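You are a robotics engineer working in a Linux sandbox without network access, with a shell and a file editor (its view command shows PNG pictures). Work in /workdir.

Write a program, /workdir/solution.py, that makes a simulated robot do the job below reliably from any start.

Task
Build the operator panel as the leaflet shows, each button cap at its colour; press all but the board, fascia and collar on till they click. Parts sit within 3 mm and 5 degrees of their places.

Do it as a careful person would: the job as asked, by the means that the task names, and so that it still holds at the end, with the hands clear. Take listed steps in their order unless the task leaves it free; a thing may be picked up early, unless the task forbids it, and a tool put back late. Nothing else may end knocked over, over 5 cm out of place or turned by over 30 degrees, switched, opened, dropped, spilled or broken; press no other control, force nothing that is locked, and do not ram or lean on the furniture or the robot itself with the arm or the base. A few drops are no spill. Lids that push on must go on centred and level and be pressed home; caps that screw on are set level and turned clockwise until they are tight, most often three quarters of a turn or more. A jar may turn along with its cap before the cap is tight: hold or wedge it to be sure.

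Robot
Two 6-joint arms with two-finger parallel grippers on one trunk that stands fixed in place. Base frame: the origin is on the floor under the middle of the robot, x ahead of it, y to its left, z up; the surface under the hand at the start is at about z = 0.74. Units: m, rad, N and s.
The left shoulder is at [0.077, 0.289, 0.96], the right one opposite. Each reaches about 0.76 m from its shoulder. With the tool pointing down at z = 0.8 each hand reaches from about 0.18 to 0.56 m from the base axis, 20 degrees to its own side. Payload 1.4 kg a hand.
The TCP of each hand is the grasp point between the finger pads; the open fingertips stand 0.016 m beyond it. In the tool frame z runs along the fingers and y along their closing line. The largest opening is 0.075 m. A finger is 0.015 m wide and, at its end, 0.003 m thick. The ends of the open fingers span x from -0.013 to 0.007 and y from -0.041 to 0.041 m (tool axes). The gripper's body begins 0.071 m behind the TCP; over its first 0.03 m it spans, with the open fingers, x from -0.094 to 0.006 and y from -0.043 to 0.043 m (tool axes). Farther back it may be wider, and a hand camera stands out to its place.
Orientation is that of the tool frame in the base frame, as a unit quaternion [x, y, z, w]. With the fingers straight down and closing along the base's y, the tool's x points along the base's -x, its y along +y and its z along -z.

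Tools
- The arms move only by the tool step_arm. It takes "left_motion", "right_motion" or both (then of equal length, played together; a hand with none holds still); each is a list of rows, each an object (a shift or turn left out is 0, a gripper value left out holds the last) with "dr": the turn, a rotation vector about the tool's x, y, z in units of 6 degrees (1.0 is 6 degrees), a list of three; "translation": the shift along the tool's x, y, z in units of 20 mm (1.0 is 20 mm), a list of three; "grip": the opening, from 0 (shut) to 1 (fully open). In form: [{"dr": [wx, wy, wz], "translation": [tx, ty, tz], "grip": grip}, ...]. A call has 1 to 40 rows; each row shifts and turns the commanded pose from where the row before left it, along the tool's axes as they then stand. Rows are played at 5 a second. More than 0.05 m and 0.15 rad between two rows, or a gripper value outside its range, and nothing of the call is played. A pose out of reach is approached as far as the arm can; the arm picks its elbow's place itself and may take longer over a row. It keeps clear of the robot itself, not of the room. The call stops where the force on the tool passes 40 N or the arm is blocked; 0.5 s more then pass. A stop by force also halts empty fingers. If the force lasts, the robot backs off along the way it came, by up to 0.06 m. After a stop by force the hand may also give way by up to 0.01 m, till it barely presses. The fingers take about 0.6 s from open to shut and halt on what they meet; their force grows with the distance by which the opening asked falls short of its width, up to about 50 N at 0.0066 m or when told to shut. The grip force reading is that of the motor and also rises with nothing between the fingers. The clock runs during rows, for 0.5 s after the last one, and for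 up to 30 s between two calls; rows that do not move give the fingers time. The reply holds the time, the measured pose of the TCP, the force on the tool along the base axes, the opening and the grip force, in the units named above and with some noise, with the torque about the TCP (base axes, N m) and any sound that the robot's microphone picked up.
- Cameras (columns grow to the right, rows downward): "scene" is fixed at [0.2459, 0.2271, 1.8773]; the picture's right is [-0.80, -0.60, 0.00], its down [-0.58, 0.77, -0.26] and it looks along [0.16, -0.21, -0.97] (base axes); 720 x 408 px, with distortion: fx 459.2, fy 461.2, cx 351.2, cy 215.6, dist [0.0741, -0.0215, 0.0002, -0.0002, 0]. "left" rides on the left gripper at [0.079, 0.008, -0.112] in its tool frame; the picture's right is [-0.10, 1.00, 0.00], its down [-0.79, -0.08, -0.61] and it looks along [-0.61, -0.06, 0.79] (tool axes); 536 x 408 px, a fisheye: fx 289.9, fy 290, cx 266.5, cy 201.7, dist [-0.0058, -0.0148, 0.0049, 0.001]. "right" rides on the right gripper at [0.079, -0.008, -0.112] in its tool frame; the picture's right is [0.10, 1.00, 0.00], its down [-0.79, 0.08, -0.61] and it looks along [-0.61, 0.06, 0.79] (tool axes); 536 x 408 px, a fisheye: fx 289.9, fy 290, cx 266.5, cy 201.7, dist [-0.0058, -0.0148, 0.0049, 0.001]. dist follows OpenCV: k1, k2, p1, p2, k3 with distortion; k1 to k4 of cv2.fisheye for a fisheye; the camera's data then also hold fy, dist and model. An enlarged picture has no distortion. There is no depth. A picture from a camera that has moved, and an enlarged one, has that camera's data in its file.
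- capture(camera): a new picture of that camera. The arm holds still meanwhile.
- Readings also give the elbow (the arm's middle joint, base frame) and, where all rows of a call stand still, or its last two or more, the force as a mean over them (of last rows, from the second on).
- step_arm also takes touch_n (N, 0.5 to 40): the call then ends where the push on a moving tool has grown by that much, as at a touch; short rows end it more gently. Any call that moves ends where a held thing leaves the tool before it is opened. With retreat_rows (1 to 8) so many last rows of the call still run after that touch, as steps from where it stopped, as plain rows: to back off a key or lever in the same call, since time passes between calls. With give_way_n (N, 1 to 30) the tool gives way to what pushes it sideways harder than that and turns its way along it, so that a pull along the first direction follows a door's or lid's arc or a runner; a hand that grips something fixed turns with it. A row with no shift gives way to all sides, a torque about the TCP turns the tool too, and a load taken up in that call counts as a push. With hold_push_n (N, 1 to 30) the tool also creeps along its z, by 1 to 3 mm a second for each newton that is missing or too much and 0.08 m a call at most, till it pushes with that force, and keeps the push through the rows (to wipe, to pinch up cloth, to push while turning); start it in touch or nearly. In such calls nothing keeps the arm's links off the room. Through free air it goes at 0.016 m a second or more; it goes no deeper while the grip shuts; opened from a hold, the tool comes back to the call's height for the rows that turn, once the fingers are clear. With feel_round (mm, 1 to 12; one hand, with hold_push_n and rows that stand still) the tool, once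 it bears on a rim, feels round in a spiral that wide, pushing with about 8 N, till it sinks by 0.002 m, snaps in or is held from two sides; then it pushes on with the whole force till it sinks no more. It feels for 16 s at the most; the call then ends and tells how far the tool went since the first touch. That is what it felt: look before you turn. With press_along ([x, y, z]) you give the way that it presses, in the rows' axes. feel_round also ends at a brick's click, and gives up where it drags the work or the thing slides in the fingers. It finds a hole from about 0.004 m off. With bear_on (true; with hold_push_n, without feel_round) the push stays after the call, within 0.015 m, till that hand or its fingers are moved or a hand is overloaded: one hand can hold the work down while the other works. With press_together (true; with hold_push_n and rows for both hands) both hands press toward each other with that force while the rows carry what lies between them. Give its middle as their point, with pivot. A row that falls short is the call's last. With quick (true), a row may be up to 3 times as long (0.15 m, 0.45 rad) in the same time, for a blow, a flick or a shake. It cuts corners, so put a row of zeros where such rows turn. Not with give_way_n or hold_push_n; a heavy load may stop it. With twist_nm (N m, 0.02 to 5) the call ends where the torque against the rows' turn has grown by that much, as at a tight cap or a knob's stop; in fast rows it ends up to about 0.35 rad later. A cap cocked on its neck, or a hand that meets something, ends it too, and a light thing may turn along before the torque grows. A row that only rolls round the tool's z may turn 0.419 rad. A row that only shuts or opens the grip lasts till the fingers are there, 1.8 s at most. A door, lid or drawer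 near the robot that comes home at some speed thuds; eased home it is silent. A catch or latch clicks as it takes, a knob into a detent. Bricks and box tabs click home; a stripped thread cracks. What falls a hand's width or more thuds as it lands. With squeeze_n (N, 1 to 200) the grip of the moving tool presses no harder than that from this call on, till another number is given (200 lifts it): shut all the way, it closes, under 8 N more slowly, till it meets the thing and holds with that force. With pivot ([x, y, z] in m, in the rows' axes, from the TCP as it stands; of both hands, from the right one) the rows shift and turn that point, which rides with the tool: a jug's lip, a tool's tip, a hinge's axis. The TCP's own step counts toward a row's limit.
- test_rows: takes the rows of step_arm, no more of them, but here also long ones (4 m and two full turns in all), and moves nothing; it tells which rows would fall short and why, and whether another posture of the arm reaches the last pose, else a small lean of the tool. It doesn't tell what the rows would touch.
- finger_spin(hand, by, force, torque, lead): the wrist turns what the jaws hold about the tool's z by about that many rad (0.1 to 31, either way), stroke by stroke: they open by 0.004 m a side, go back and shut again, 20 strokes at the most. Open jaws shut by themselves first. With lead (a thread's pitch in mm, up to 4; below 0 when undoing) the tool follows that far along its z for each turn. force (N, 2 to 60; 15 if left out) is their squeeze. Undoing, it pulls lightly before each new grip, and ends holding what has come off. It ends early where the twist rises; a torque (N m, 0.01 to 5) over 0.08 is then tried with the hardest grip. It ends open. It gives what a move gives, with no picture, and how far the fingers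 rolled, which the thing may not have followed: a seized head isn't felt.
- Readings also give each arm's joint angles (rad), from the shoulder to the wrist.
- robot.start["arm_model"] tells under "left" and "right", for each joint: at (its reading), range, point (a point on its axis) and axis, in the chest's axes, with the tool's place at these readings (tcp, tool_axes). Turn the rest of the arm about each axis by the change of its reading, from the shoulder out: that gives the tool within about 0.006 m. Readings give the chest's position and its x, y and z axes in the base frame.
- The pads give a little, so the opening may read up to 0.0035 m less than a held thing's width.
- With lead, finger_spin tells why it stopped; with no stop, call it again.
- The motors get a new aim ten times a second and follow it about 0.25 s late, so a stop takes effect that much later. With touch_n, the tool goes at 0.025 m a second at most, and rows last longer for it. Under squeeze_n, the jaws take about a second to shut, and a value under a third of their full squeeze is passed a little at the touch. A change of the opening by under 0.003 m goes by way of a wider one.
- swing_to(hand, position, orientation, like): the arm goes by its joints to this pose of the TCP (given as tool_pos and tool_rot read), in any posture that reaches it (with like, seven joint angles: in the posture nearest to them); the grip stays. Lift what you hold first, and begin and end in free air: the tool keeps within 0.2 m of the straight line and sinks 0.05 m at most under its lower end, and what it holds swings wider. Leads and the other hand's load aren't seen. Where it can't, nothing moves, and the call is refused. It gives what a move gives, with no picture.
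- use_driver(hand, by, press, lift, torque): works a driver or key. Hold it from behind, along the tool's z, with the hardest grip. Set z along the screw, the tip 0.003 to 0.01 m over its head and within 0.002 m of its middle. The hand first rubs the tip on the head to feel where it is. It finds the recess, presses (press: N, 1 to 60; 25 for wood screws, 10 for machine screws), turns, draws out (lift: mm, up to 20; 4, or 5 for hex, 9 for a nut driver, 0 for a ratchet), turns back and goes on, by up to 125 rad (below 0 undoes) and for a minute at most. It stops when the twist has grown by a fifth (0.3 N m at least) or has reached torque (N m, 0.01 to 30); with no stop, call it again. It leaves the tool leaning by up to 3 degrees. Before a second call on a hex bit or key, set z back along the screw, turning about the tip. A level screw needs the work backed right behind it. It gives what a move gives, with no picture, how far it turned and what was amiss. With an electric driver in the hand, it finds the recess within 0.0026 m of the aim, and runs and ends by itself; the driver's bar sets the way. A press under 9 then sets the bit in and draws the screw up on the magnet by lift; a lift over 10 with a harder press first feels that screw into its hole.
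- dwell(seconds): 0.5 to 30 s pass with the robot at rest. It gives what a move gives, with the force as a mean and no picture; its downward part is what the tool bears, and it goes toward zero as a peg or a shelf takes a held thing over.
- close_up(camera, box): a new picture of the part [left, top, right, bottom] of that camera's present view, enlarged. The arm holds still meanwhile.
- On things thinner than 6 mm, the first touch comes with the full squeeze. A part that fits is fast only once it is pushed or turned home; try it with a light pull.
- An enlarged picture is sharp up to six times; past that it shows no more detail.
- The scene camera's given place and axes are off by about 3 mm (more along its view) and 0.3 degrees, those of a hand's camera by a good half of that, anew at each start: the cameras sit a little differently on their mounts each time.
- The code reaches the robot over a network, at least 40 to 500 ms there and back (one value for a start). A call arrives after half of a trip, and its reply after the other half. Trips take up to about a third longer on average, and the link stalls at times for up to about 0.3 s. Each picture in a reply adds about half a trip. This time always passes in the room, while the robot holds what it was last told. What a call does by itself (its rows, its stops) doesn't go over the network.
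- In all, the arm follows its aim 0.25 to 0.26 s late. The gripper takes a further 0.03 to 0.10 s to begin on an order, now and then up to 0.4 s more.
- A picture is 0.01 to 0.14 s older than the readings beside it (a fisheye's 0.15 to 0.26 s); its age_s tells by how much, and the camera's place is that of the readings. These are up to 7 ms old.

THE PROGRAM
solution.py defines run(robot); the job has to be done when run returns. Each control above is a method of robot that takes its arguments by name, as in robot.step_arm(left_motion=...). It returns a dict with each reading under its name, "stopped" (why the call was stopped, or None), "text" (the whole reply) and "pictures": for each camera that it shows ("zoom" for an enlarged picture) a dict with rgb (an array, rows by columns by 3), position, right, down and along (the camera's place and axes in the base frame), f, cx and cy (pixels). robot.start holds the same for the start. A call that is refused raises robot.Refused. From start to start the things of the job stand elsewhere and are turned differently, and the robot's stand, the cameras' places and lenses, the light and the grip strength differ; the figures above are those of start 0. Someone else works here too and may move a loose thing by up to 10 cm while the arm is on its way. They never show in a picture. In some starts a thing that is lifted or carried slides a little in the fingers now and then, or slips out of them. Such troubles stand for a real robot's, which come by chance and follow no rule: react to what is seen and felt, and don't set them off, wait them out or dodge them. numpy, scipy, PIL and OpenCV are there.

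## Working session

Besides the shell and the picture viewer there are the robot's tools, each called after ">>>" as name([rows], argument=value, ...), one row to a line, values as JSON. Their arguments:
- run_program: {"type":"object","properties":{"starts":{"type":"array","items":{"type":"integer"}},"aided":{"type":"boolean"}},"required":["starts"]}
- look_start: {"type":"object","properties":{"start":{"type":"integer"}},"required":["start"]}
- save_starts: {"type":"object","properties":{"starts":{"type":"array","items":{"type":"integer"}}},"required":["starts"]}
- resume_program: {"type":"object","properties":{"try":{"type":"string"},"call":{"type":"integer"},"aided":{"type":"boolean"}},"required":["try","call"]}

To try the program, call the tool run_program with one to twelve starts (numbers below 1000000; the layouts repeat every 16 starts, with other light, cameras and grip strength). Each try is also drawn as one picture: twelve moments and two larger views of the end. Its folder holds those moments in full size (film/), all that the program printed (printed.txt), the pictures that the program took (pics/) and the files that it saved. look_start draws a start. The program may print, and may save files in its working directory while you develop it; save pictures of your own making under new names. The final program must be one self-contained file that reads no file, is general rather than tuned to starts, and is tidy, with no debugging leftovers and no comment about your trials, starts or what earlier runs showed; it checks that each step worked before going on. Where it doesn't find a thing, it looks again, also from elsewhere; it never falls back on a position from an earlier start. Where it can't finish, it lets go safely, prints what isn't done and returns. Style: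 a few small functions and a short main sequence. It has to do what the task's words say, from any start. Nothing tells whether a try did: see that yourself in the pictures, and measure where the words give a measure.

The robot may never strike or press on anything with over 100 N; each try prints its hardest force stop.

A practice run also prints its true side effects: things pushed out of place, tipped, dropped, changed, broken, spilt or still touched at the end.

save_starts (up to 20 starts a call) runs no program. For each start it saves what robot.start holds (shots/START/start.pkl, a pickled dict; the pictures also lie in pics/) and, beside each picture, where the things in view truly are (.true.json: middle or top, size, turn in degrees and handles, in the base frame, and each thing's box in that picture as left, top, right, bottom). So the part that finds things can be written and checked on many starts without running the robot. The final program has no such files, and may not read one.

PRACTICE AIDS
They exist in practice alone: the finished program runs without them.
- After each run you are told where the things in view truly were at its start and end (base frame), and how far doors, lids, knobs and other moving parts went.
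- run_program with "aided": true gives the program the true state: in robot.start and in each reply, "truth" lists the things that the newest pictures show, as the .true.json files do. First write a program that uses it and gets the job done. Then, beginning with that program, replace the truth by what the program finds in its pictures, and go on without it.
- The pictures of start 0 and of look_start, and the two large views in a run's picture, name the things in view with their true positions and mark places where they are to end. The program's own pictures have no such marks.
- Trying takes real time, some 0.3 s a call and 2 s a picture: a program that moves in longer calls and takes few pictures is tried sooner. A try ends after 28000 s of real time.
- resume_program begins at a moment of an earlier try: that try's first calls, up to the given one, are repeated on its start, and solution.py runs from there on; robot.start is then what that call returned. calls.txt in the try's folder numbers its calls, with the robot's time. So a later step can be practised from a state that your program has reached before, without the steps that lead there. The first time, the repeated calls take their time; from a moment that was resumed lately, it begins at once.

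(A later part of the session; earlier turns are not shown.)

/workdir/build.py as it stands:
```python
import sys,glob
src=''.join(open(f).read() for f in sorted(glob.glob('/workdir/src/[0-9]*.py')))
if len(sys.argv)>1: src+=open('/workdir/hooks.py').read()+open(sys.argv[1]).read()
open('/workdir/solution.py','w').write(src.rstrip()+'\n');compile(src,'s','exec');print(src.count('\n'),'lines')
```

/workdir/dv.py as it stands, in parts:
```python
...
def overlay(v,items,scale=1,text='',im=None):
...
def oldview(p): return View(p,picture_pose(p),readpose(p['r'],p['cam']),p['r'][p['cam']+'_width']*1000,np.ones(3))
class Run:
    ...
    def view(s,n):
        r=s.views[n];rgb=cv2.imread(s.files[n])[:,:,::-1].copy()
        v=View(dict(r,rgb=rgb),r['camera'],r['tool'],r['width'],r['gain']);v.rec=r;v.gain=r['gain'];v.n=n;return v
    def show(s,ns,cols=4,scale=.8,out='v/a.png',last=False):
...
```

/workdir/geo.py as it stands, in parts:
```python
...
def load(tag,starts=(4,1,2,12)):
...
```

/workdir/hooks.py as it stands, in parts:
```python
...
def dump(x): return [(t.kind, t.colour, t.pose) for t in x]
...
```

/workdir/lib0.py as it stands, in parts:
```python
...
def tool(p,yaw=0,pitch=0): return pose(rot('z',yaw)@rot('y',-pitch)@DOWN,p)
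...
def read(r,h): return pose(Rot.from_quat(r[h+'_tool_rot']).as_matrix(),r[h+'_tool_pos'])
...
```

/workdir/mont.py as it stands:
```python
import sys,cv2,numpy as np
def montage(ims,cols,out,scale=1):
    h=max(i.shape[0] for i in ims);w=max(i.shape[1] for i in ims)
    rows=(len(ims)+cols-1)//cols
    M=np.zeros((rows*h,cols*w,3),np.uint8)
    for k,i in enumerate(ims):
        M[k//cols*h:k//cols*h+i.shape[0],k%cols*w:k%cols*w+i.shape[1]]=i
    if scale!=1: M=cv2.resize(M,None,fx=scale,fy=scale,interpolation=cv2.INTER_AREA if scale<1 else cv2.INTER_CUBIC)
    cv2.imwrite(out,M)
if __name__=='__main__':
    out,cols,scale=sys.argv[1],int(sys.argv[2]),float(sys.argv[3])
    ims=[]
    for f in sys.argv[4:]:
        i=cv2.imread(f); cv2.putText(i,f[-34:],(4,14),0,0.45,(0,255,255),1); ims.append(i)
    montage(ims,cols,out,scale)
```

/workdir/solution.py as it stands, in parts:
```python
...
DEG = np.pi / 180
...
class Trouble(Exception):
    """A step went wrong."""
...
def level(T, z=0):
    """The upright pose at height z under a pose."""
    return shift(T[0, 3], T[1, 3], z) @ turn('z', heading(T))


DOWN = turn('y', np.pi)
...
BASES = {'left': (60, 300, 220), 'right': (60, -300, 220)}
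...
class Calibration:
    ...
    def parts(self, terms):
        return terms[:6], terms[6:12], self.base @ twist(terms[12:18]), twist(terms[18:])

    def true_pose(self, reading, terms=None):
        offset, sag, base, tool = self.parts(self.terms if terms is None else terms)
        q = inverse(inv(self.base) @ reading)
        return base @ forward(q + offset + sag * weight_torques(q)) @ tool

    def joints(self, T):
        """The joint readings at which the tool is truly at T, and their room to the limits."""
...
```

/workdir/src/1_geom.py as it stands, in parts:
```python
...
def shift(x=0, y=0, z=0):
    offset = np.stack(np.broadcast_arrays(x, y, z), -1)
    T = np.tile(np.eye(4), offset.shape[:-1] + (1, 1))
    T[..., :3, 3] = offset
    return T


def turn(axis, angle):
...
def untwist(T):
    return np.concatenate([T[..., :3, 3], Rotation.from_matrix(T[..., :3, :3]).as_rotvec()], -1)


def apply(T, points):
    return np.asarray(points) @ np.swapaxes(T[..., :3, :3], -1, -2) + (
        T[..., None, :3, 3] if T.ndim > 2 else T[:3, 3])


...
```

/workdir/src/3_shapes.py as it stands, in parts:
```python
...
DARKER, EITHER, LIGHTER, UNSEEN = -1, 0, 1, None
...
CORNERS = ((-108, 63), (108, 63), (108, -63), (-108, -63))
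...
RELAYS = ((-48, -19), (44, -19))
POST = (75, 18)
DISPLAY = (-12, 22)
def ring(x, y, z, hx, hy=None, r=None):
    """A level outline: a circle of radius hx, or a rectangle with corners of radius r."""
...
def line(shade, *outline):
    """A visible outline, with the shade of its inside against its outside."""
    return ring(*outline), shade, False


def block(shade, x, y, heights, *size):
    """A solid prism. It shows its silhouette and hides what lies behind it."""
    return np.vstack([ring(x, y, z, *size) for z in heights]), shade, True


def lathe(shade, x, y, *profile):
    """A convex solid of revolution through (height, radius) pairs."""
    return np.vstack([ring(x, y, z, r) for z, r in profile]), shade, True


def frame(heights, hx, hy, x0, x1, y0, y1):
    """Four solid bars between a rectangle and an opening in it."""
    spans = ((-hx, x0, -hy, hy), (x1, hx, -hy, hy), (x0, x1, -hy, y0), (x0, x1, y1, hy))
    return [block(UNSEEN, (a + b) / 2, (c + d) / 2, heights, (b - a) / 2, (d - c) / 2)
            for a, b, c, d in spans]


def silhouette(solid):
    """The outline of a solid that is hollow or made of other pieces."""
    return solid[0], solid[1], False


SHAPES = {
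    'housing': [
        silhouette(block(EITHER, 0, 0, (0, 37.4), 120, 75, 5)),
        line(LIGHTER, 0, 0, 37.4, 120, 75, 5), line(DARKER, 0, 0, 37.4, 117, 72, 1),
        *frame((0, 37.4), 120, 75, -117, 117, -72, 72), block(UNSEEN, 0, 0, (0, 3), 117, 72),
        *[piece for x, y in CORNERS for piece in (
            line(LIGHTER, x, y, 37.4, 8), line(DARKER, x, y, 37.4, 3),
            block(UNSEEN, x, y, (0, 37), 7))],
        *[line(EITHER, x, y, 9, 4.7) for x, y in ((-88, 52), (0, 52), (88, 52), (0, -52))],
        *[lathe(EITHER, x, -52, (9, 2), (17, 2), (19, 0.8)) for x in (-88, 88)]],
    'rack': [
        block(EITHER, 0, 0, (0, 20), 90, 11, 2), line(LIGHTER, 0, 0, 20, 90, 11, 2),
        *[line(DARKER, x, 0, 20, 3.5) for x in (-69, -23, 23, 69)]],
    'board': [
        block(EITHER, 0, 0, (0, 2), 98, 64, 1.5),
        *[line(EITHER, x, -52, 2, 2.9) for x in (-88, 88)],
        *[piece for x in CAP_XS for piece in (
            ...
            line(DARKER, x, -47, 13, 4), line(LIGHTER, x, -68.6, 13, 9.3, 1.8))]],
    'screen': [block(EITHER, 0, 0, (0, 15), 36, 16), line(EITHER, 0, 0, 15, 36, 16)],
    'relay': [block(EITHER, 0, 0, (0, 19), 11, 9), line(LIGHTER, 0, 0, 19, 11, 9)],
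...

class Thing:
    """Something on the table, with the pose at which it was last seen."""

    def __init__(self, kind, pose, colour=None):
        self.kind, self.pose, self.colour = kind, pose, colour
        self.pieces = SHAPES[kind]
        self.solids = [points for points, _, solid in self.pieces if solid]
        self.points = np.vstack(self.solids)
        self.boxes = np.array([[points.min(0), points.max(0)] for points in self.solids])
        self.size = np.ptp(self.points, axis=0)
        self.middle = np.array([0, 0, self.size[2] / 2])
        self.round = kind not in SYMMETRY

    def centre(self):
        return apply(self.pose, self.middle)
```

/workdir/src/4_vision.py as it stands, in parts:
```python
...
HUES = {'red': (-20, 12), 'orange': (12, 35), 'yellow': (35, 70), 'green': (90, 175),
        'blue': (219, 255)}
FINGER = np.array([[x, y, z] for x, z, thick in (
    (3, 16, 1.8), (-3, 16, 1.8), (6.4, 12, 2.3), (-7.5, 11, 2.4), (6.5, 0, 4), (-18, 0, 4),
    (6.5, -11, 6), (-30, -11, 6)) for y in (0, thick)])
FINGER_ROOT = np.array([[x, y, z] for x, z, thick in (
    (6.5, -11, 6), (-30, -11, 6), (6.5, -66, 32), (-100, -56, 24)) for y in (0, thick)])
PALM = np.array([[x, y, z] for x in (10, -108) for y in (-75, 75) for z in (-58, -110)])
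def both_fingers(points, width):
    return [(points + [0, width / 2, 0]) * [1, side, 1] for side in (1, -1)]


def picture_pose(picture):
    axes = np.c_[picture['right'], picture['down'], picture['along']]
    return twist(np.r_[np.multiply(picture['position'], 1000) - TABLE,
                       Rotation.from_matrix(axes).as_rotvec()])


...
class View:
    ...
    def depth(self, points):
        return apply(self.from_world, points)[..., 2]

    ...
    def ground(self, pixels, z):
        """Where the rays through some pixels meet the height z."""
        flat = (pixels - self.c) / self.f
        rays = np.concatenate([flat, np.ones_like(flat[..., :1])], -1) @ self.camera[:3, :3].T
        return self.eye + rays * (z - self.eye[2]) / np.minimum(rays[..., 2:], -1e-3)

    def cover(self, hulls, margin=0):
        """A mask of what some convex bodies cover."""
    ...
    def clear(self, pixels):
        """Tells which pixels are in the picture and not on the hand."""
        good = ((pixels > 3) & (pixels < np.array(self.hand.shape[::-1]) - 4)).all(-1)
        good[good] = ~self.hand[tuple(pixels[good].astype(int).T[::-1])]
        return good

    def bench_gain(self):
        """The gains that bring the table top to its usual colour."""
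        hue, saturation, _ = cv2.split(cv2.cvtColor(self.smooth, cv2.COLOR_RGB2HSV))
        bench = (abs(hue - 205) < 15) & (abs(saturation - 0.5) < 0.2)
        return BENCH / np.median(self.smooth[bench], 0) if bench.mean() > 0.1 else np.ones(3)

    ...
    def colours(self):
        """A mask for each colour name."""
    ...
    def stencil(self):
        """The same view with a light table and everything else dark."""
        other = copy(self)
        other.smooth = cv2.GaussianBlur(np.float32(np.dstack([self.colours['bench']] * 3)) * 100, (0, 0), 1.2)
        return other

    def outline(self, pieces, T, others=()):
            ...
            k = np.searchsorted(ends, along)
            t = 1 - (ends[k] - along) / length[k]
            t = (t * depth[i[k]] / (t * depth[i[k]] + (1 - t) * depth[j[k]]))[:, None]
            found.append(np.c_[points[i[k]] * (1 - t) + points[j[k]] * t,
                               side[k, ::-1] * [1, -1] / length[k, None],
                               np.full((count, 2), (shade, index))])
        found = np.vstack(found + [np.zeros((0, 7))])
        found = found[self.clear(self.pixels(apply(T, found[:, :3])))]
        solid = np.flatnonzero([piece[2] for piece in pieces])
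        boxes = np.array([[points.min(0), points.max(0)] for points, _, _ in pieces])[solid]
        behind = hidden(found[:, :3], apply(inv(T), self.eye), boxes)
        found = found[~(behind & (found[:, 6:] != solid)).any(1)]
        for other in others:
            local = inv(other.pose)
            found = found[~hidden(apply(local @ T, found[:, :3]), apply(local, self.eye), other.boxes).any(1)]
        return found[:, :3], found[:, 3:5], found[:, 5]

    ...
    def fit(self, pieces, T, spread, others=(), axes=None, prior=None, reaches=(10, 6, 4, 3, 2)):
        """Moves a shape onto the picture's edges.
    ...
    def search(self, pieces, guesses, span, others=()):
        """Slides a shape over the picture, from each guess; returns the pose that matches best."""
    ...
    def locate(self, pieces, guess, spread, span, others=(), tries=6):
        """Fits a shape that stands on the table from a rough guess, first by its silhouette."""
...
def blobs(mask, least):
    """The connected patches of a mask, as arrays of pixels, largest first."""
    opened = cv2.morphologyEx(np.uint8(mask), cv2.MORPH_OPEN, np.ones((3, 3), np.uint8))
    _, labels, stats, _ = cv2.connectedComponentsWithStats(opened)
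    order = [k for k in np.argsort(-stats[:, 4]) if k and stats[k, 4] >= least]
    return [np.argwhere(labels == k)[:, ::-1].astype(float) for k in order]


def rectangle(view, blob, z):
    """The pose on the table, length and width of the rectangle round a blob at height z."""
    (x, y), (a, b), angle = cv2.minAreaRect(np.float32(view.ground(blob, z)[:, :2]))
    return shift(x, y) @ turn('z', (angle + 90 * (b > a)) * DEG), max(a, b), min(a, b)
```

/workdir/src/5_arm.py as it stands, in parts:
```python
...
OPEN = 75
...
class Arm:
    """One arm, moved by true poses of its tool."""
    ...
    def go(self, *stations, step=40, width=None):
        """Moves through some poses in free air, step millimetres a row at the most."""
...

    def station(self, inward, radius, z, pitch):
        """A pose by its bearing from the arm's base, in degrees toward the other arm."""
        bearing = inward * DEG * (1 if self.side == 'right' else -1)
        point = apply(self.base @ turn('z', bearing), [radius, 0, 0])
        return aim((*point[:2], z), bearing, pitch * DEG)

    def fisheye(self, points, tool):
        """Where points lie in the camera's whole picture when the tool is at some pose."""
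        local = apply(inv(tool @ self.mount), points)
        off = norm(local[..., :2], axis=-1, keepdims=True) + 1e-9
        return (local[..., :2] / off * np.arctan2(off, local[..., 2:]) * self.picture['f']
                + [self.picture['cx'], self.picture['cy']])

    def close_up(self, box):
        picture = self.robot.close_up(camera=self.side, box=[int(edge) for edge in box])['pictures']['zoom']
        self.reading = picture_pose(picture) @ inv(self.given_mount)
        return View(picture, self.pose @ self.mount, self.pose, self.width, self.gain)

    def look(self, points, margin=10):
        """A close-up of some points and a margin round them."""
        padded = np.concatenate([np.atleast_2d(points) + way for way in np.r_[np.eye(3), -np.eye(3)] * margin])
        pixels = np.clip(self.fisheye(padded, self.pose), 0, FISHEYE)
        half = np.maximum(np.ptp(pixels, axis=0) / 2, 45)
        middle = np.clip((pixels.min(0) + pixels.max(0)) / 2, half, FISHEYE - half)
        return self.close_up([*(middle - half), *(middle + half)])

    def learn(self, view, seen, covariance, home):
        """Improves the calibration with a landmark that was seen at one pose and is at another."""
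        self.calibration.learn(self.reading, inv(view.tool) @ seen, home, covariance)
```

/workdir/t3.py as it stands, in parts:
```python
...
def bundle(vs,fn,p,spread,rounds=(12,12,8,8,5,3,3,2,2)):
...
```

View /workdir/v/a.png

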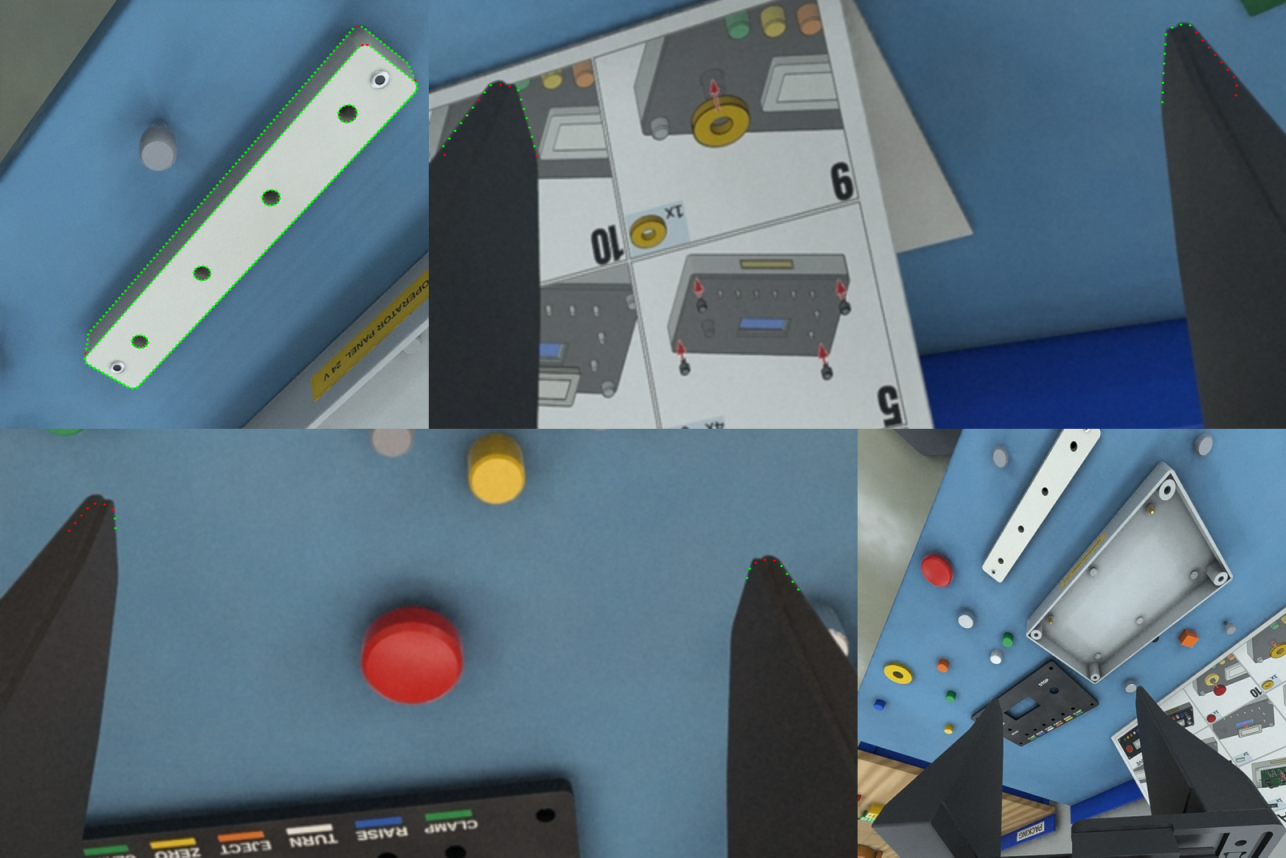

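```bash
cd /workdir; cat > t4.py <<'E'
from t3 import *
R=[Run(f'010_start{s}') for s in(3,7,13)];ims=[]
def fing(p):
    g=type('g',(),p)
    P=np.array([[x,y,z] for x,z,t in((g.x1-1.5,16,g.t0),(g.x1,14,g.t1),(g.x2,16,g.t0),(g.x2-3,13,g.t1),(g.x1,-14,g.t2),(-30,-11,g.t2)) for y in(g.y,g.y+t)])
    return [(q,DARKER,False) for q in both_fingers(P,75.1)]+[block(UNSEEN,-10,0,(20,21),1,1)]
vs=[]
for r in R:
    vs+=[r.view(n) for n,rec in r.views.items() if rec['tag']=='fingers']
for s in (4,1,2,12):
    d=pickle.load(open(f'runs/008_start{s}/data.pkl','rb'));vs+=[oldview(q) for q in d['pics'] if q['tag']=='fingers' and q['r'][q['cam']+'_width']>.07];del d
p=dict(t0=1.6,t1=2.2,t2=6.5,x1=6.4,x2=-5,y=0)
sp=np.array([1.5,1.5,1.5,.002,.002,.003])
for v in vs:
    v.hand=v.cover([apply(v.tool,[[x,y,z] for x,z in((6.5,-9),(6.5,-50),(-100,-50),(-30,35)) for y in(-70,70)])]);v.prior=lambda T,v=v:v.tool
    c=fing(p);v.T=v.search(c,[v.tool@shift(-.5*k,0,.87*k) for k in(-3,-1.5,0,1.5,3)],5)
p=bundle(vs,fing,p,sp,(8,8,5,5,3,3,2,2))
E=np.array([untwist(inv(v.tool)@v.T) for v in vs])*[1,1,1,57,57,57];print(E[:,:3].round(1).tolist(),E[::1].mean(0),E.std(0))
ims+=[overlay(v,[(fing(p),v.T)],2)[350:650,k:k+536] for v,k in((vs[0],0),(vs[0],536),(vs[7],0),(vs[7],536))]
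# leaflet
def leaf(p):
    g=type('g',(),p);return [(np.array([[x,y,z] for x in(-g.a,g.a) for y,z in((0,0),(0,g.z0),(g.d,g.h))]),DARKER,False),block(UNSEEN,0,100,(0,1),1,1)]
p=dict(a=190,z0=3,d=160,h=230);vs=[]
for r in R:
    for n,rec in r.views.items():
        if rec['tag']=='wide' or 'find' in rec['caller']:
            v=r.view(n);H=r.d['housing']
            m=(v.colours['white']|v.colours['black'])&~v.cover([apply(H,Thing('housing',H).points)],4)
            for b in blobs(m,3000):
                g=apply(inv(H),v.ground(b,0));near=g[g[:,1]<np.percentile(g[:,1],3)]
                if 90<near[:,1].mean()<330 and abs(near[:,0].mean())<260: print(r.dir[-2:],n,len(b),near.mean(0).round(),end=';');vs.append(v);v.H=H
ims+=[v.rgb[236:,:,::-1] for v in vs[:4]]
montage(ims,4,'v/a.png',.8)
E
python t4.py
```

```text
{'t0': 1.6, 't1': 2.36, 't2': 7.34, 'x1': 5.65, 'x2': -6.19, 'y': 0.43} q [0.93 0.96 0.87 0.96 0.98 0.96 0.72 0.73 0.94 0.96 0.85 0.96 0.97 0.8  1.   0.92 0.98 0.71 1.   0.96]
[[3.3, -1.7, -0.8], [3.4, -1.6, -0.9], [-0.8, -0.1, 1.3], [-0.8, -0.0, 1.1], [0.3, -1.7, 0.7], [0.3, -1.7, 0.8], [-1.9, 0.3, -0.8], [-2.1, -0.0, -1.8], [-1.2, -0.6, -0.0], [-1.1, -0.6, 0.1], [1.6, -0.8, 0.0], [1.6, -0.8, -0.0], [-3.8, -0.7, -0.9], [-3.4, 0.2, 3.5], [0.6, -0.4, -1.2], [0.1, -1.0, -1.3], [1.0, -0.1, -1.5], [1.8, 1.4, -0.2], [0.7, -1.8, -1.5], [0.7, 1.0, 1.3]] [ 0.01 -0.53 -0.1   0.01  0.   -0.01] [1.89 0.89 1.26 0.04 0.   0.08]
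t3 4 10107 [-143.  226.    0.];t3 4 4422 [ 50. 258.  -0.];t3 22 18056 [-125.  215.    0.];t3 37 19648 [-130.  217.    0.];t3 45 7344 [-164.  212.    0.];t3 91 6474 [-96. 220.   0.];t3 109 13405 [ 69. 244.  -0.];t3 109 5036 [-146.  210.    0.];t3 120 12069 [-134.  215.    0.];t3 120 5782 [176. 260.   0.];t7 4 16000 [-225.  202.   -0.];t7 4 3203 [ 35. 218.   0.];t7 22 16101 [-104.  211.   -0.];t7 39 17905 [-206.  209.   -0.];t7 49 14617 [-232.  206.   -0.];t7 95 6888 [-188.  196.    0.];t7 113 6942 [ 60. 218.   0.];t7 113 4512 [-218.  206.    0.];t7 123 11120 [-147.  210.    0.];13 4 7543 [-60. 243.   0.];13 22 9011 [112. 224.   0.];13 36 9491 [ 23. 240.   0.];13 48 8406 [-64. 251.  -0.];13 142 6443 [199. 212.   0.];
```

```bash
cd /workdir; python - <<'E'
from dv import *
p=pickle.load(open('shots/0/start.pkl','rb'))['pictures']['scene'];C=picture_pose(p)
K=np.array([[p['f'],0,p['cx']],[0,p['fy'],p['cy']],[0,0,1]])
uv=np.array([(293,141),(189,256),(73,187),(224,42)],float)
n=cv2.undistortPoints(uv[:,None],K,np.array(p['dist']))[:,0]
def res(x):
    T=shift(x[0],x[1])@turn('z',x[2]);P=apply(inv(C)@T,[[x[3],0,0],[-x[3],0,0],[-x[3],x[4],x[5]],[x[3],x[4],x[5]]]);return ((P[:,:2]/P[:,2:]-n)*460).ravel()
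o=least_squares(res,[700,50,-1.57,190,150,230]);print(o.x,o.fun)
ims=[]
for s in (3,7,13):
    r=Run(f'010_start{s}');ims+=[r.view(n).rgb[236:,:,::-1] for n in (4,22)]
montage(ims,3,'v/a.png',.9)
E
```

```text
[683.   116.56  -1.6  199.84 131.34 312.11] [-0.75  0.97 -2.02  2.38  2.38 -0.93 -0.35 -1.7 ]
```

View /workdir/v/a.png

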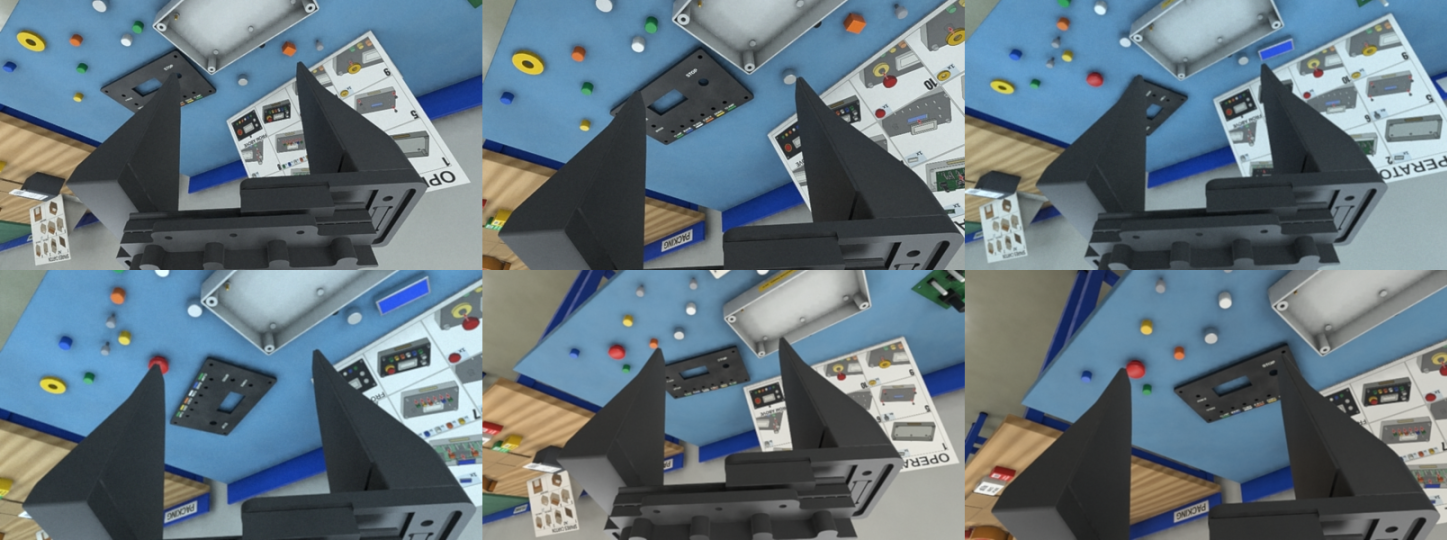

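```bash
cd /workdir
python - <<'E'
s=open('src/3_shapes.py').read()
a=s.index("SHAPES = {");b=s.index("    'board': [")
s=s[:a]+'''SHAPES = {
    'housing': [
        silhouette(block(EITHER, 0, 0, (0.6, 38), 120, 75, 5)),
        line(LIGHTER, 0, 0, 38, 120, 75, 5), line(DARKER, 0, 0, 38, 117, 72, 1),
        *frame((0, 38), 120, 75, -117, 117, -72, 72), block(UNSEEN, 0, 0, (0, 3), 117, 72),
        *[piece for x, y in CORNERS for piece in (
            line(LIGHTER, x, y, 38, 8), line(DARKER, x, y, 38, 3), block(UNSEEN, x, y, (0, 37.5), 7))],
        *[line(EITHER, x, y, 9.6, 4.7) for x, y in ((-88, 52), (0, 52), (88, 52), (0, -52))],
        *[lathe(EITHER, x, -52, (9.6, 2), (17.6, 2), (19.6, 0.8)) for x in (-88, 88)]],
    'rack': [
        block(EITHER, 0, 0, (0.6, 18), 90, 14, 3), line(LIGHTER, 0, 0, 18, 90, 14, 3),
        *[line(DARKER, x, 0, 18, 3.45) for x in RACK_XS]],
    'leaflet': [
        (np.array([[x, y, z] for x in (-200, 200) for y, z in ((0, 0.6), (131, 312))]), EITHER, False),
        *[block(UNSEEN, 0, 110 + z / 5, (z, z + 24), 200, 110 - z / 5) for z in range(0, 312, 24)]],
'''+s[b:]
a=s.index("    'screen': [");b=s.index("class Thing")
s=s[:a]+'''    'screen': [block(EITHER, 0, 0, (0.3, 15.5), 36, 15, 1), line(EITHER, 0, 0, 15.5, 34, 13)],
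    'relay': [block(EITHER, 0, 0, (0.5, 18.5), 11, 9, 1.2), line(LIGHTER, 0, 0, 18.5, 10.9, 8.9, 1.2)],
    'rivet': [lathe(EITHER, 0, 0, (15.5, 6.7), (16, 7), (24.8, 7), (26, 5.8)), line(LIGHTER, 0, 0, 26, 5.8),
              lathe(EITHER, 0, 0, (0.3, 2), (1.5, 2.65), (15.5, 2.65))],
    'window': [block(EITHER, 0, 0, (6, 14.5), 44, 24, 3), line(LIGHTER, 0, 0, 14.5, 44, 24, 3),
               line(DARKER, 0, 0, 14.5, 34, 14), block(UNSEEN, 0, 0, (0, 6), 37, 17)],
    'cap': [lathe(EITHER, 0, 0, (0.3, 9), (14.7, 9), (16, 8)), line(LIGHTER, 0, 0, 16, 8)],
    'knob': [lathe(EITHER, 0, 0, (0.4, 10.9), (16.6, 10.9), (17.8, 10)), line(EITHER, 0, 0, 17.8, 10)],
    'collar': [block(EITHER, 0, 0, (0.5, 8.8), 22), line(LIGHTER, 0, 0, 8.8, 22), line(DARKER, 0, 0, 8.8, 8.7)],
    'mushroom': [lathe(EITHER, 0, 0, (10, 18), (19, 18), (21.7, 16)), line(LIGHTER, 0, 0, 21.7, 16),
                 block(EITHER, 0, 0, (0.4, 10), 12)],
}
SYMMETRY = {'housing': 1, 'leaflet': 1, 'board': 1, 'fascia': 1, 'rack': 2, 'screen': 2, 'relay': 2, 'window': 2}


'''+s[b:]
s=s.replace("POST = (75, 18)","RACK_XS = (-66, -22, 22, 66)\nPOST = (75, 18)")
s=s.replace("self.size = np.ptp(self.points, axis=0)","self.size = self.points.max(0) * [2, 2, 1]")
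s=s.replace("        self.round = kind not in SYMMETRY\n","        self.round = kind not in SYMMETRY\n        self.loose = kind not in ('housing', 'rack', 'leaflet')\n")
s=s.replace('''    def centre(self):''','''    def __str__(self):
        return f'{self.colour} cap' if self.kind == 'cap' else self.kind

    def body(self):
        return apply(self.pose, self.points)

    def centre(self):''')
open('src/3_shapes.py','w').write(s)
s=open('src/4_vision.py').read()
a=s.index("FINGER = ");b=s.index("FINGER_ROOT")
s=s[:a]+'''FINGER = np.array([[x, y, z] for x, z, thick in (
    (4.2, 16, 2), (5.7, 14, 2.8), (-6.2, 16, 2), (-9.2, 13, 2.8), (5.7, -14, 7.7), (-30, -11, 7.7))
    for y in (0.4, thick)])
'''+s[b:]
s=s.replace("(6.5, -11, 6), (-30, -11, 6), (6.5, -66, 32)","(6, -11, 7.5), (-30, -11, 7.5), (6, -66, 32)")
s=s.replace('''        solid = np.flatnonzero([piece[2] for piece in pieces])
        boxes = np.array([[points.min(0), points.max(0)] for points, _, _ in pieces])[solid]''','''        solid = np.flatnonzero([piece[2] for piece in pieces])
        boxes = np.array([[points.min(0), points.max(0)] for points, _, _ in pieces])[solid]''')
open('src/4_vision.py','w').write(s)
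E
cat > src/6_survey.py <<'E'

# ---------------------------------------------------------------- calibrating

RESTING = np.array([20, 20, 3, 0.01, 0.01, 0.3])
UNCALIBRATED = np.array([30, 30, 25, 0.06, 0.06, 0.1])
OVERVIEWS = ((30, 370, 300, 15), (30, 410, 300, 25), (45, 400, 300, 25), (15, 370, 300, 20),
             (40, 300, 270, 5), (55, 340, 300, 15))


def park(arm):
    arm.go(arm.station(-45, 250, 260, 0))


def fingertips(arm):
    """Where the open fingers truly are, from where they were expected, and how sure that is."""
    fingers = both_fingers(FINGER, arm.width)
    view = arm.look(apply(arm.pose, np.vstack(fingers)), 4)
    view.hand = view.cover([apply(view.tool, [[x, y, z] for y in (-70, 70) for x, z in (
        (6.5, -9), (6.5, -50), (-100, -50), (-30, 35))])])
    pieces = [(finger, DARKER, False) for finger in fingers]
    T = view.search(pieces, view.tool @ shift(*np.outer((-0.5, 0, 0.87), np.arange(-3, 4, 1.5))), 5)
    T, quality, _ = view.fit(pieces, T, (1.5, 1.5, 1.5, 0.002, 0.002, 0.003), prior=view.tool)
    return quality, (inv(view.tool) @ T)[:3, 3]


def find_mount(arm):
    """Corrects the place of the camera on the hand by the sight of the fingers."""
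    sights = []
    for station in ((-45, 250, 260, 0), (-20, 330, 260, 0), (0, 300, 240, 0), (20, 300, 240, 0)):
        arm.go(arm.station(*station), width=OPEN)
        sights.append(fingertips(arm))
        if sum(quality > 0.85 for quality, _ in sights) == 2:
            break
    best = sorted(sights, key=lambda sight: -sight[0])[:2]
    arm.mount = shift(*-np.mean([offset for _, offset in best], 0)) @ arm.given_mount


def housing_in(view):
    """The pose of the housing in a wide view, and its covariance; or None."""
    for blob in blobs(view.colours['white'], 1500):
        T, length, width = rectangle(view, blob, 19)
        if 200 < length < 360 and 120 < width < 260:
            facing = T @ turn('z', np.pi * (T[0, 1] < 0))
            T, quality, covariance = view.locate(SHAPES['housing'], facing, UNCALIBRATED, 20)
            if quality > 0.75:
                return T, covariance
    return None


def find_housing(arm, housing):
    """Looks for the housing. Its first sighting fixes its pose for both arms."""
    for station in OVERVIEWS:
        arm.go(arm.station(*station))
        view = arm.close_up(WIDE)
        view.gain = arm.gain = view.bench_gain()
        found = housing_in(view)
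        if found:
            housing = housing or Thing('housing', level(found[0]))
            arm.learn(view, *found, housing.pose)
            return housing
    raise Trouble('the housing was not found')


def varied_views(arm, housing, count):
    """Poses that show the housing, in postures as unlike each other as can be."""
    inward, radius, z, swivel, pitch = np.mgrid[0:65:8, 200:560:40, 130:300:50, -45:46:15, -10:51:12].reshape(5, -1)
    poses = arm.station(inward, radius, z, pitch, swivel)
    q, room = arm.calibration.joints(poses)
    pixels = arm.fisheye(apply(housing.pose, ring(0, 0, 30, 110, 65)), poses)
    good = ((room > 0.15) & ((pixels > (40, 15)) & (pixels < (496, 300))).all((1, 2))
            & (pixels[..., 1].mean(1) < 200) & (norm(poses[:, :3, 3] - housing.centre(), axis=1) < 290)
            & (poses[:, 0, 3] < housing.centre()[0]))
    poses, q = poses[good], q[good]
    distance = norm(q - arm.calibration.joints(arm.pose)[0], axis=1)
    chosen = []
    for _ in range(min(count, len(poses))):
        chosen.append(distance.argmax())
        distance = np.minimum(distance, norm(q - q[chosen[-1]], axis=1))
    return poses[sorted(chosen, key=lambda k: q[k, 5])]


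def calibrate(arm, housing):
    for pose in varied_views(arm, housing, 8):
        arm.go(pose)
        view = arm.look(housing.body(), 15)
        T, quality, covariance = view.locate(housing.pieces, housing.pose, UNCALIBRATED, 30)
        if quality > 0.75:
            arm.learn(view, T, covariance, housing.pose)
    if len(arm.calibration.sights) < 5:
        raise Trouble(f'the {arm.side} arm could not be calibrated')


# ---------------------------------------------------------------- finding things

WIDE = (90, 15, 446, 270)
SURVEY = ((40, 390, 300, 15), (5, 390, 300, 15), (-25, 390, 300, 15),
          (-25, 230, 260, 0), (10, 230, 260, 0), (45, 230, 260, 0))
SECOND_SURVEY = ((55, 330, 230, 0), (40, 480, 260, 25), (20, 480, 260, 25), (20, 330, 230, 0),
                 (-10, 330, 230, 0), (-10, 470, 260, 20), (-45, 330, 250, 5), (-10, 170, 230, -10),
                 (35, 170, 230, -10), (70, 230, 240, 0))
KINDS_BY_COLOUR = {'red': ('mushroom',), 'orange': ('cap', 'relay'), 'yellow': ('cap', 'collar'),
                   'green': ('cap',), 'blue': ('cap', 'screen'),
                   'white': ('cap', 'knob', 'rivet', 'window', 'screen')}


def colour_of(view, pixels):
    """The strong colour that fills a good part of some pixels, else white."""
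    index = tuple(np.clip(pixels, 0, len(view.rgb) - 1).astype(int).T[::-1])
    shares = {name: view.colours[name][index].mean() for name in HUES}
    name = max(shares, key=shares.get)
    return name if shares[name] > 0.3 else 'white'


class Bench:
    """The table and what is known to stand on it."""

    def __init__(self, housing):
        self.things = [housing]
        self.edge = np.zeros((0, 2), np.float32)

    def all(self, kind):
        return [thing for thing in self.things if thing.kind == kind]

    def one(self, kind):
        return next(iter(self.all(kind)), None)

    def others(self, thing):
        return [other for other in self.things if other is not thing]

    def unexplained(self, view, mask):
        """The part of a mask that lies over the table and on nothing that is known."""
        table = cv2.erode(np.uint8(view.cover([self.near_edge(view)])), np.ones((7, 7), np.uint8)) > 0
        bodies = [thing.body()[view.depth(thing.body()) > 20] for thing in self.things]
        return mask & table & ~view.hand & ~view.cover([body for body in bodies if len(body)], 2 + view.f / 250)

    def near_edge(self, view):
        """Points along the table's edge that lie in front of a camera."""
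        points = np.linspace(self.edge, np.roll(self.edge, 1, 0), 30).reshape(-1, 2)
        points = np.c_[points, np.zeros(len(points))]
        return points[view.depth(points) > 40]

    def extend(self, view):
        """Adds the table top that a wide view shows."""
        for blob in blobs(view.colours['bench'], 3000):
            points = view.ground(blob[::7], 0)
            points = points[norm(points - view.eye, axis=1) < 900, :2]
            self.edge = cv2.convexHull(np.float32(np.r_[self.edge, points]))[:, 0]

    def add_fixtures(self, view):
        """Looks for the leaflet and the rack, behind and in front of the housing."""
        home = self.one('housing').pose
        if not self.one('rack'):
            T, quality, _ = view.locate(SHAPES['rack'], home @ shift(y=-150), RESTING, 40, self.things, 1)
            if quality > 0.8 and view.clear(view.pixels(apply(T, ring(0, 0, 9, 90, 14)))).all():
                self.things.append(Thing('rack', level(T)))
        if not self.one('leaflet'):
            x, yaw = np.mgrid[-120:121:120, -16:17:4].reshape(2, -1)
            T = view.stencil.search(SHAPES['leaflet'], home @ shift(x, 220) @ turn('z', yaw * DEG), 90, self.things)
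            T, quality, _ = view.fit(SHAPES['leaflet'], T, RESTING * [1, 1, 1, 3, 1, 1], self.things)
            if quality > 0.6 and view.clear(view.pixels(apply(T, [[-200, 0, 0], [200, 0, 0]]))).any():
                self.things.append(Thing('leaflet', level(T)))

    def add_plate(self, arm, view, kind, colour):
        """Looks for the board or the fascia by its colour."""
        for blob in blobs(self.unexplained(view, view.colours[colour]), 500)[:2]:
            T, length, width = rectangle(view, blob, 5)
            if 120 < length < 300 and 60 < width < 220 and not self.one(kind):
                near = arm.look(apply(T, ring(0, 0, 20, 110, 70)), 25)
                guesses = T @ turn('z', np.arange(4) * np.pi / 2)
                T, quality, _ = max((near.locate(SHAPES[kind], guess, RESTING, 40, self.things, 2)
                                     for guess in guesses), key=lambda found: found[1])
                if quality > 0.7:
                    self.things.append(Thing(kind, level(T)))

    def identify(self, view, point):
        """The small part that a close-up shows near a point, or None."""
        patches = blobs(self.unexplained(view, ~view.colours['bench']), 150)
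        if not patches:
            return None
        blob = min(patches, key=lambda blob: norm(blob - view.pixels(point), axis=1).min())
        T, length, _ = rectangle(view, blob, 12)
        colour = colour_of(view, blob)
        best = (0.62, None)
        for kind in KINDS_BY_COLOUR[colour]:
            thing = Thing(kind, T, colour)
            yaws = [0] if thing.round else range(0, 180, 6)
            guess = view.search(thing.pieces, T @ turn('z', np.multiply(yaws, DEG)), 8 + length / 4, self.things)
            found, quality, _ = view.fit(thing.pieces, guess, RESTING * [1, 1, 0.5, 1, 1, 1], self.things)
            if quality > best[0] and abs(found[2, 3]) < 6:
                thing.pose = level(found)
                best = (quality, thing)
        return best[1]

    def scan(self, arm):
        """Takes a wide view and adds what is new in it."""
        view = arm.close_up(WIDE)
        self.extend(view)
        self.add_fixtures(view)
        for kind, colour in (('board', 'green'), ('fascia', 'black')):
            if not self.one(kind):
                self.add_plate(arm, view, kind, colour)
        for blob in blobs(self.unexplained(view, ~view.colours['bench']), 25):
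            T, length, width = rectangle(view, blob, 12)
            point = apply(T, [0, 0, 12])
            if 6 < width < 90 and length < 130 and norm(point - view.eye) < 680:
                thing = self.identify(arm.look(point, length / 2 + 16), point)
                if thing:
                    self.things.append(thing)

E
python - <<'E'
s=open('/workdir/src/5_arm.py').read()
a=s.index("    def station(");b=s.index("    def fisheye")
s=s[:a]+'''    def station(self, inward, radius, z, pitch, swivel=0):
        """A pose by its bearing from the arm's base toward the other arm; angles in degrees."""
        bearing = inward * DEG * (1 if self.side == 'right' else -1)
        return (shift(*BASES[self.side][:2]) @ turn('z', bearing) @ shift(radius, 0, z)
                @ turn('z', swivel * DEG) @ turn('y', -pitch * DEG) @ DOWN)

'''+s[b:]
open('/workdir/src/5_arm.py','w').write(s)
E
cat > x/e2.py <<'E'
def experiment(R):
    arms=[Arm(R,s) for s in BASES];housing=bench=None
    park(arms[1])
    for a in arms:
        find_mount(a);housing=find_housing(a,housing);calibrate(a,housing);bench=bench or Bench(housing)
        print(a.side,(a.mount-a.given_mount)[:3,3],len(a.calibration.sights),np.array([np.r_[untwist(h@a.calibration.true_pose(r)@s)]*[1,1,1,57,57,57] for r,s,h,w in a.calibration.sights]).std(0))
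        for st in SURVEY: a.go(a.station(*st));bench.scan(a)
        park(a)
    R.more=dict(things=dump(bench.things),edge=bench.edge,terms={a.side:a.calibration.terms for a in arms},sights={a.side:a.calibration.sights for a in arms},mount={a.side:a.mount for a in arms},gain={a.side:a.gain for a in arms})
    print(len(bench.things),sorted(map(str,bench.things)))
E
python build.py x/e2.py
cat > t1.py <<'E'
from dv import *
import time
ims=[]
for s in (3,7,13):
    r=Run(f'010_start{s}');B=Bench(Thing('housing',r.d['housing']@shift(z=-.6)));t0=time.time();L=[]
    for n,rec in r.views.items():
        if rec['tag']=='wide':
            v=r.view(n);B.extend(v);B.add_fixtures(v)
            class A: look=lambda *a:v
            for kind, colour in (('board', 'green'), ('fascia', 'black')):
                if not B.one(kind): B.add_plate(A,v,kind,colour)
            if B.one('leaflet') and not L: L=[1];ims.append(overlay(v,[(t.pieces,t.pose) for t in B.things]))
        if rec['tag']=='zoom' and rec['spot'][1]<130:
            p=rec['spot'][0][:3,3]+[0,0,12]
            if all(norm(p-t.centre())>15 for t in B.things):
                t=B.identify(r.view(n),p)
                if t:B.things.append(t)
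                else: print('fail',n,end=' ')
    print(s,len(B.things),sorted(map(str,B.things)),time.time()-t0,untwist(inv(B.things[0].pose)@B.one('leaflet').pose))
montage(ims,3,'v/a.png')
E
python t1.py
```

```text
890 lines
fail 26 fail 27 3 23 ['blue cap', 'board', 'collar', 'fascia', 'green cap', 'green cap', 'housing', 'knob', 'knob', 'leaflet', 'mushroom', 'orange cap', 'rack', 'relay', 'relay', 'rivet', 'rivet', 'rivet', 'rivet', 'screen', 'white cap', 'window', 'yellow cap'] 13.467289447784424 [-121.93  212.55    0.6     0.      0.      0.15]
fail 45 7 23 ['blue cap', 'board', 'collar', 'fascia', 'green cap', 'green cap', 'housing', 'knob', 'knob', 'leaflet', 'mushroom', 'orange cap', 'rack', 'relay', 'relay', 'rivet', 'rivet', 'rivet', 'rivet', 'screen', 'white cap', 'window', 'yellow cap'] 9.126295328140259 [-115.21  210.25    0.6     0.      0.      0.04]
13 23 ['blue cap', 'board', 'collar', 'fascia', 'green cap', 'green cap', 'housing', 'knob', 'knob', 'leaflet', 'mushroom', 'orange cap', 'rack', 'relay', 'relay', 'rivet', 'rivet', 'rivet', 'rivet', 'screen', 'white cap', 'window', 'yellow cap'] 11.049216747283936 [ 17.47 237.77   0.6    0.     0.    -0.15]
```

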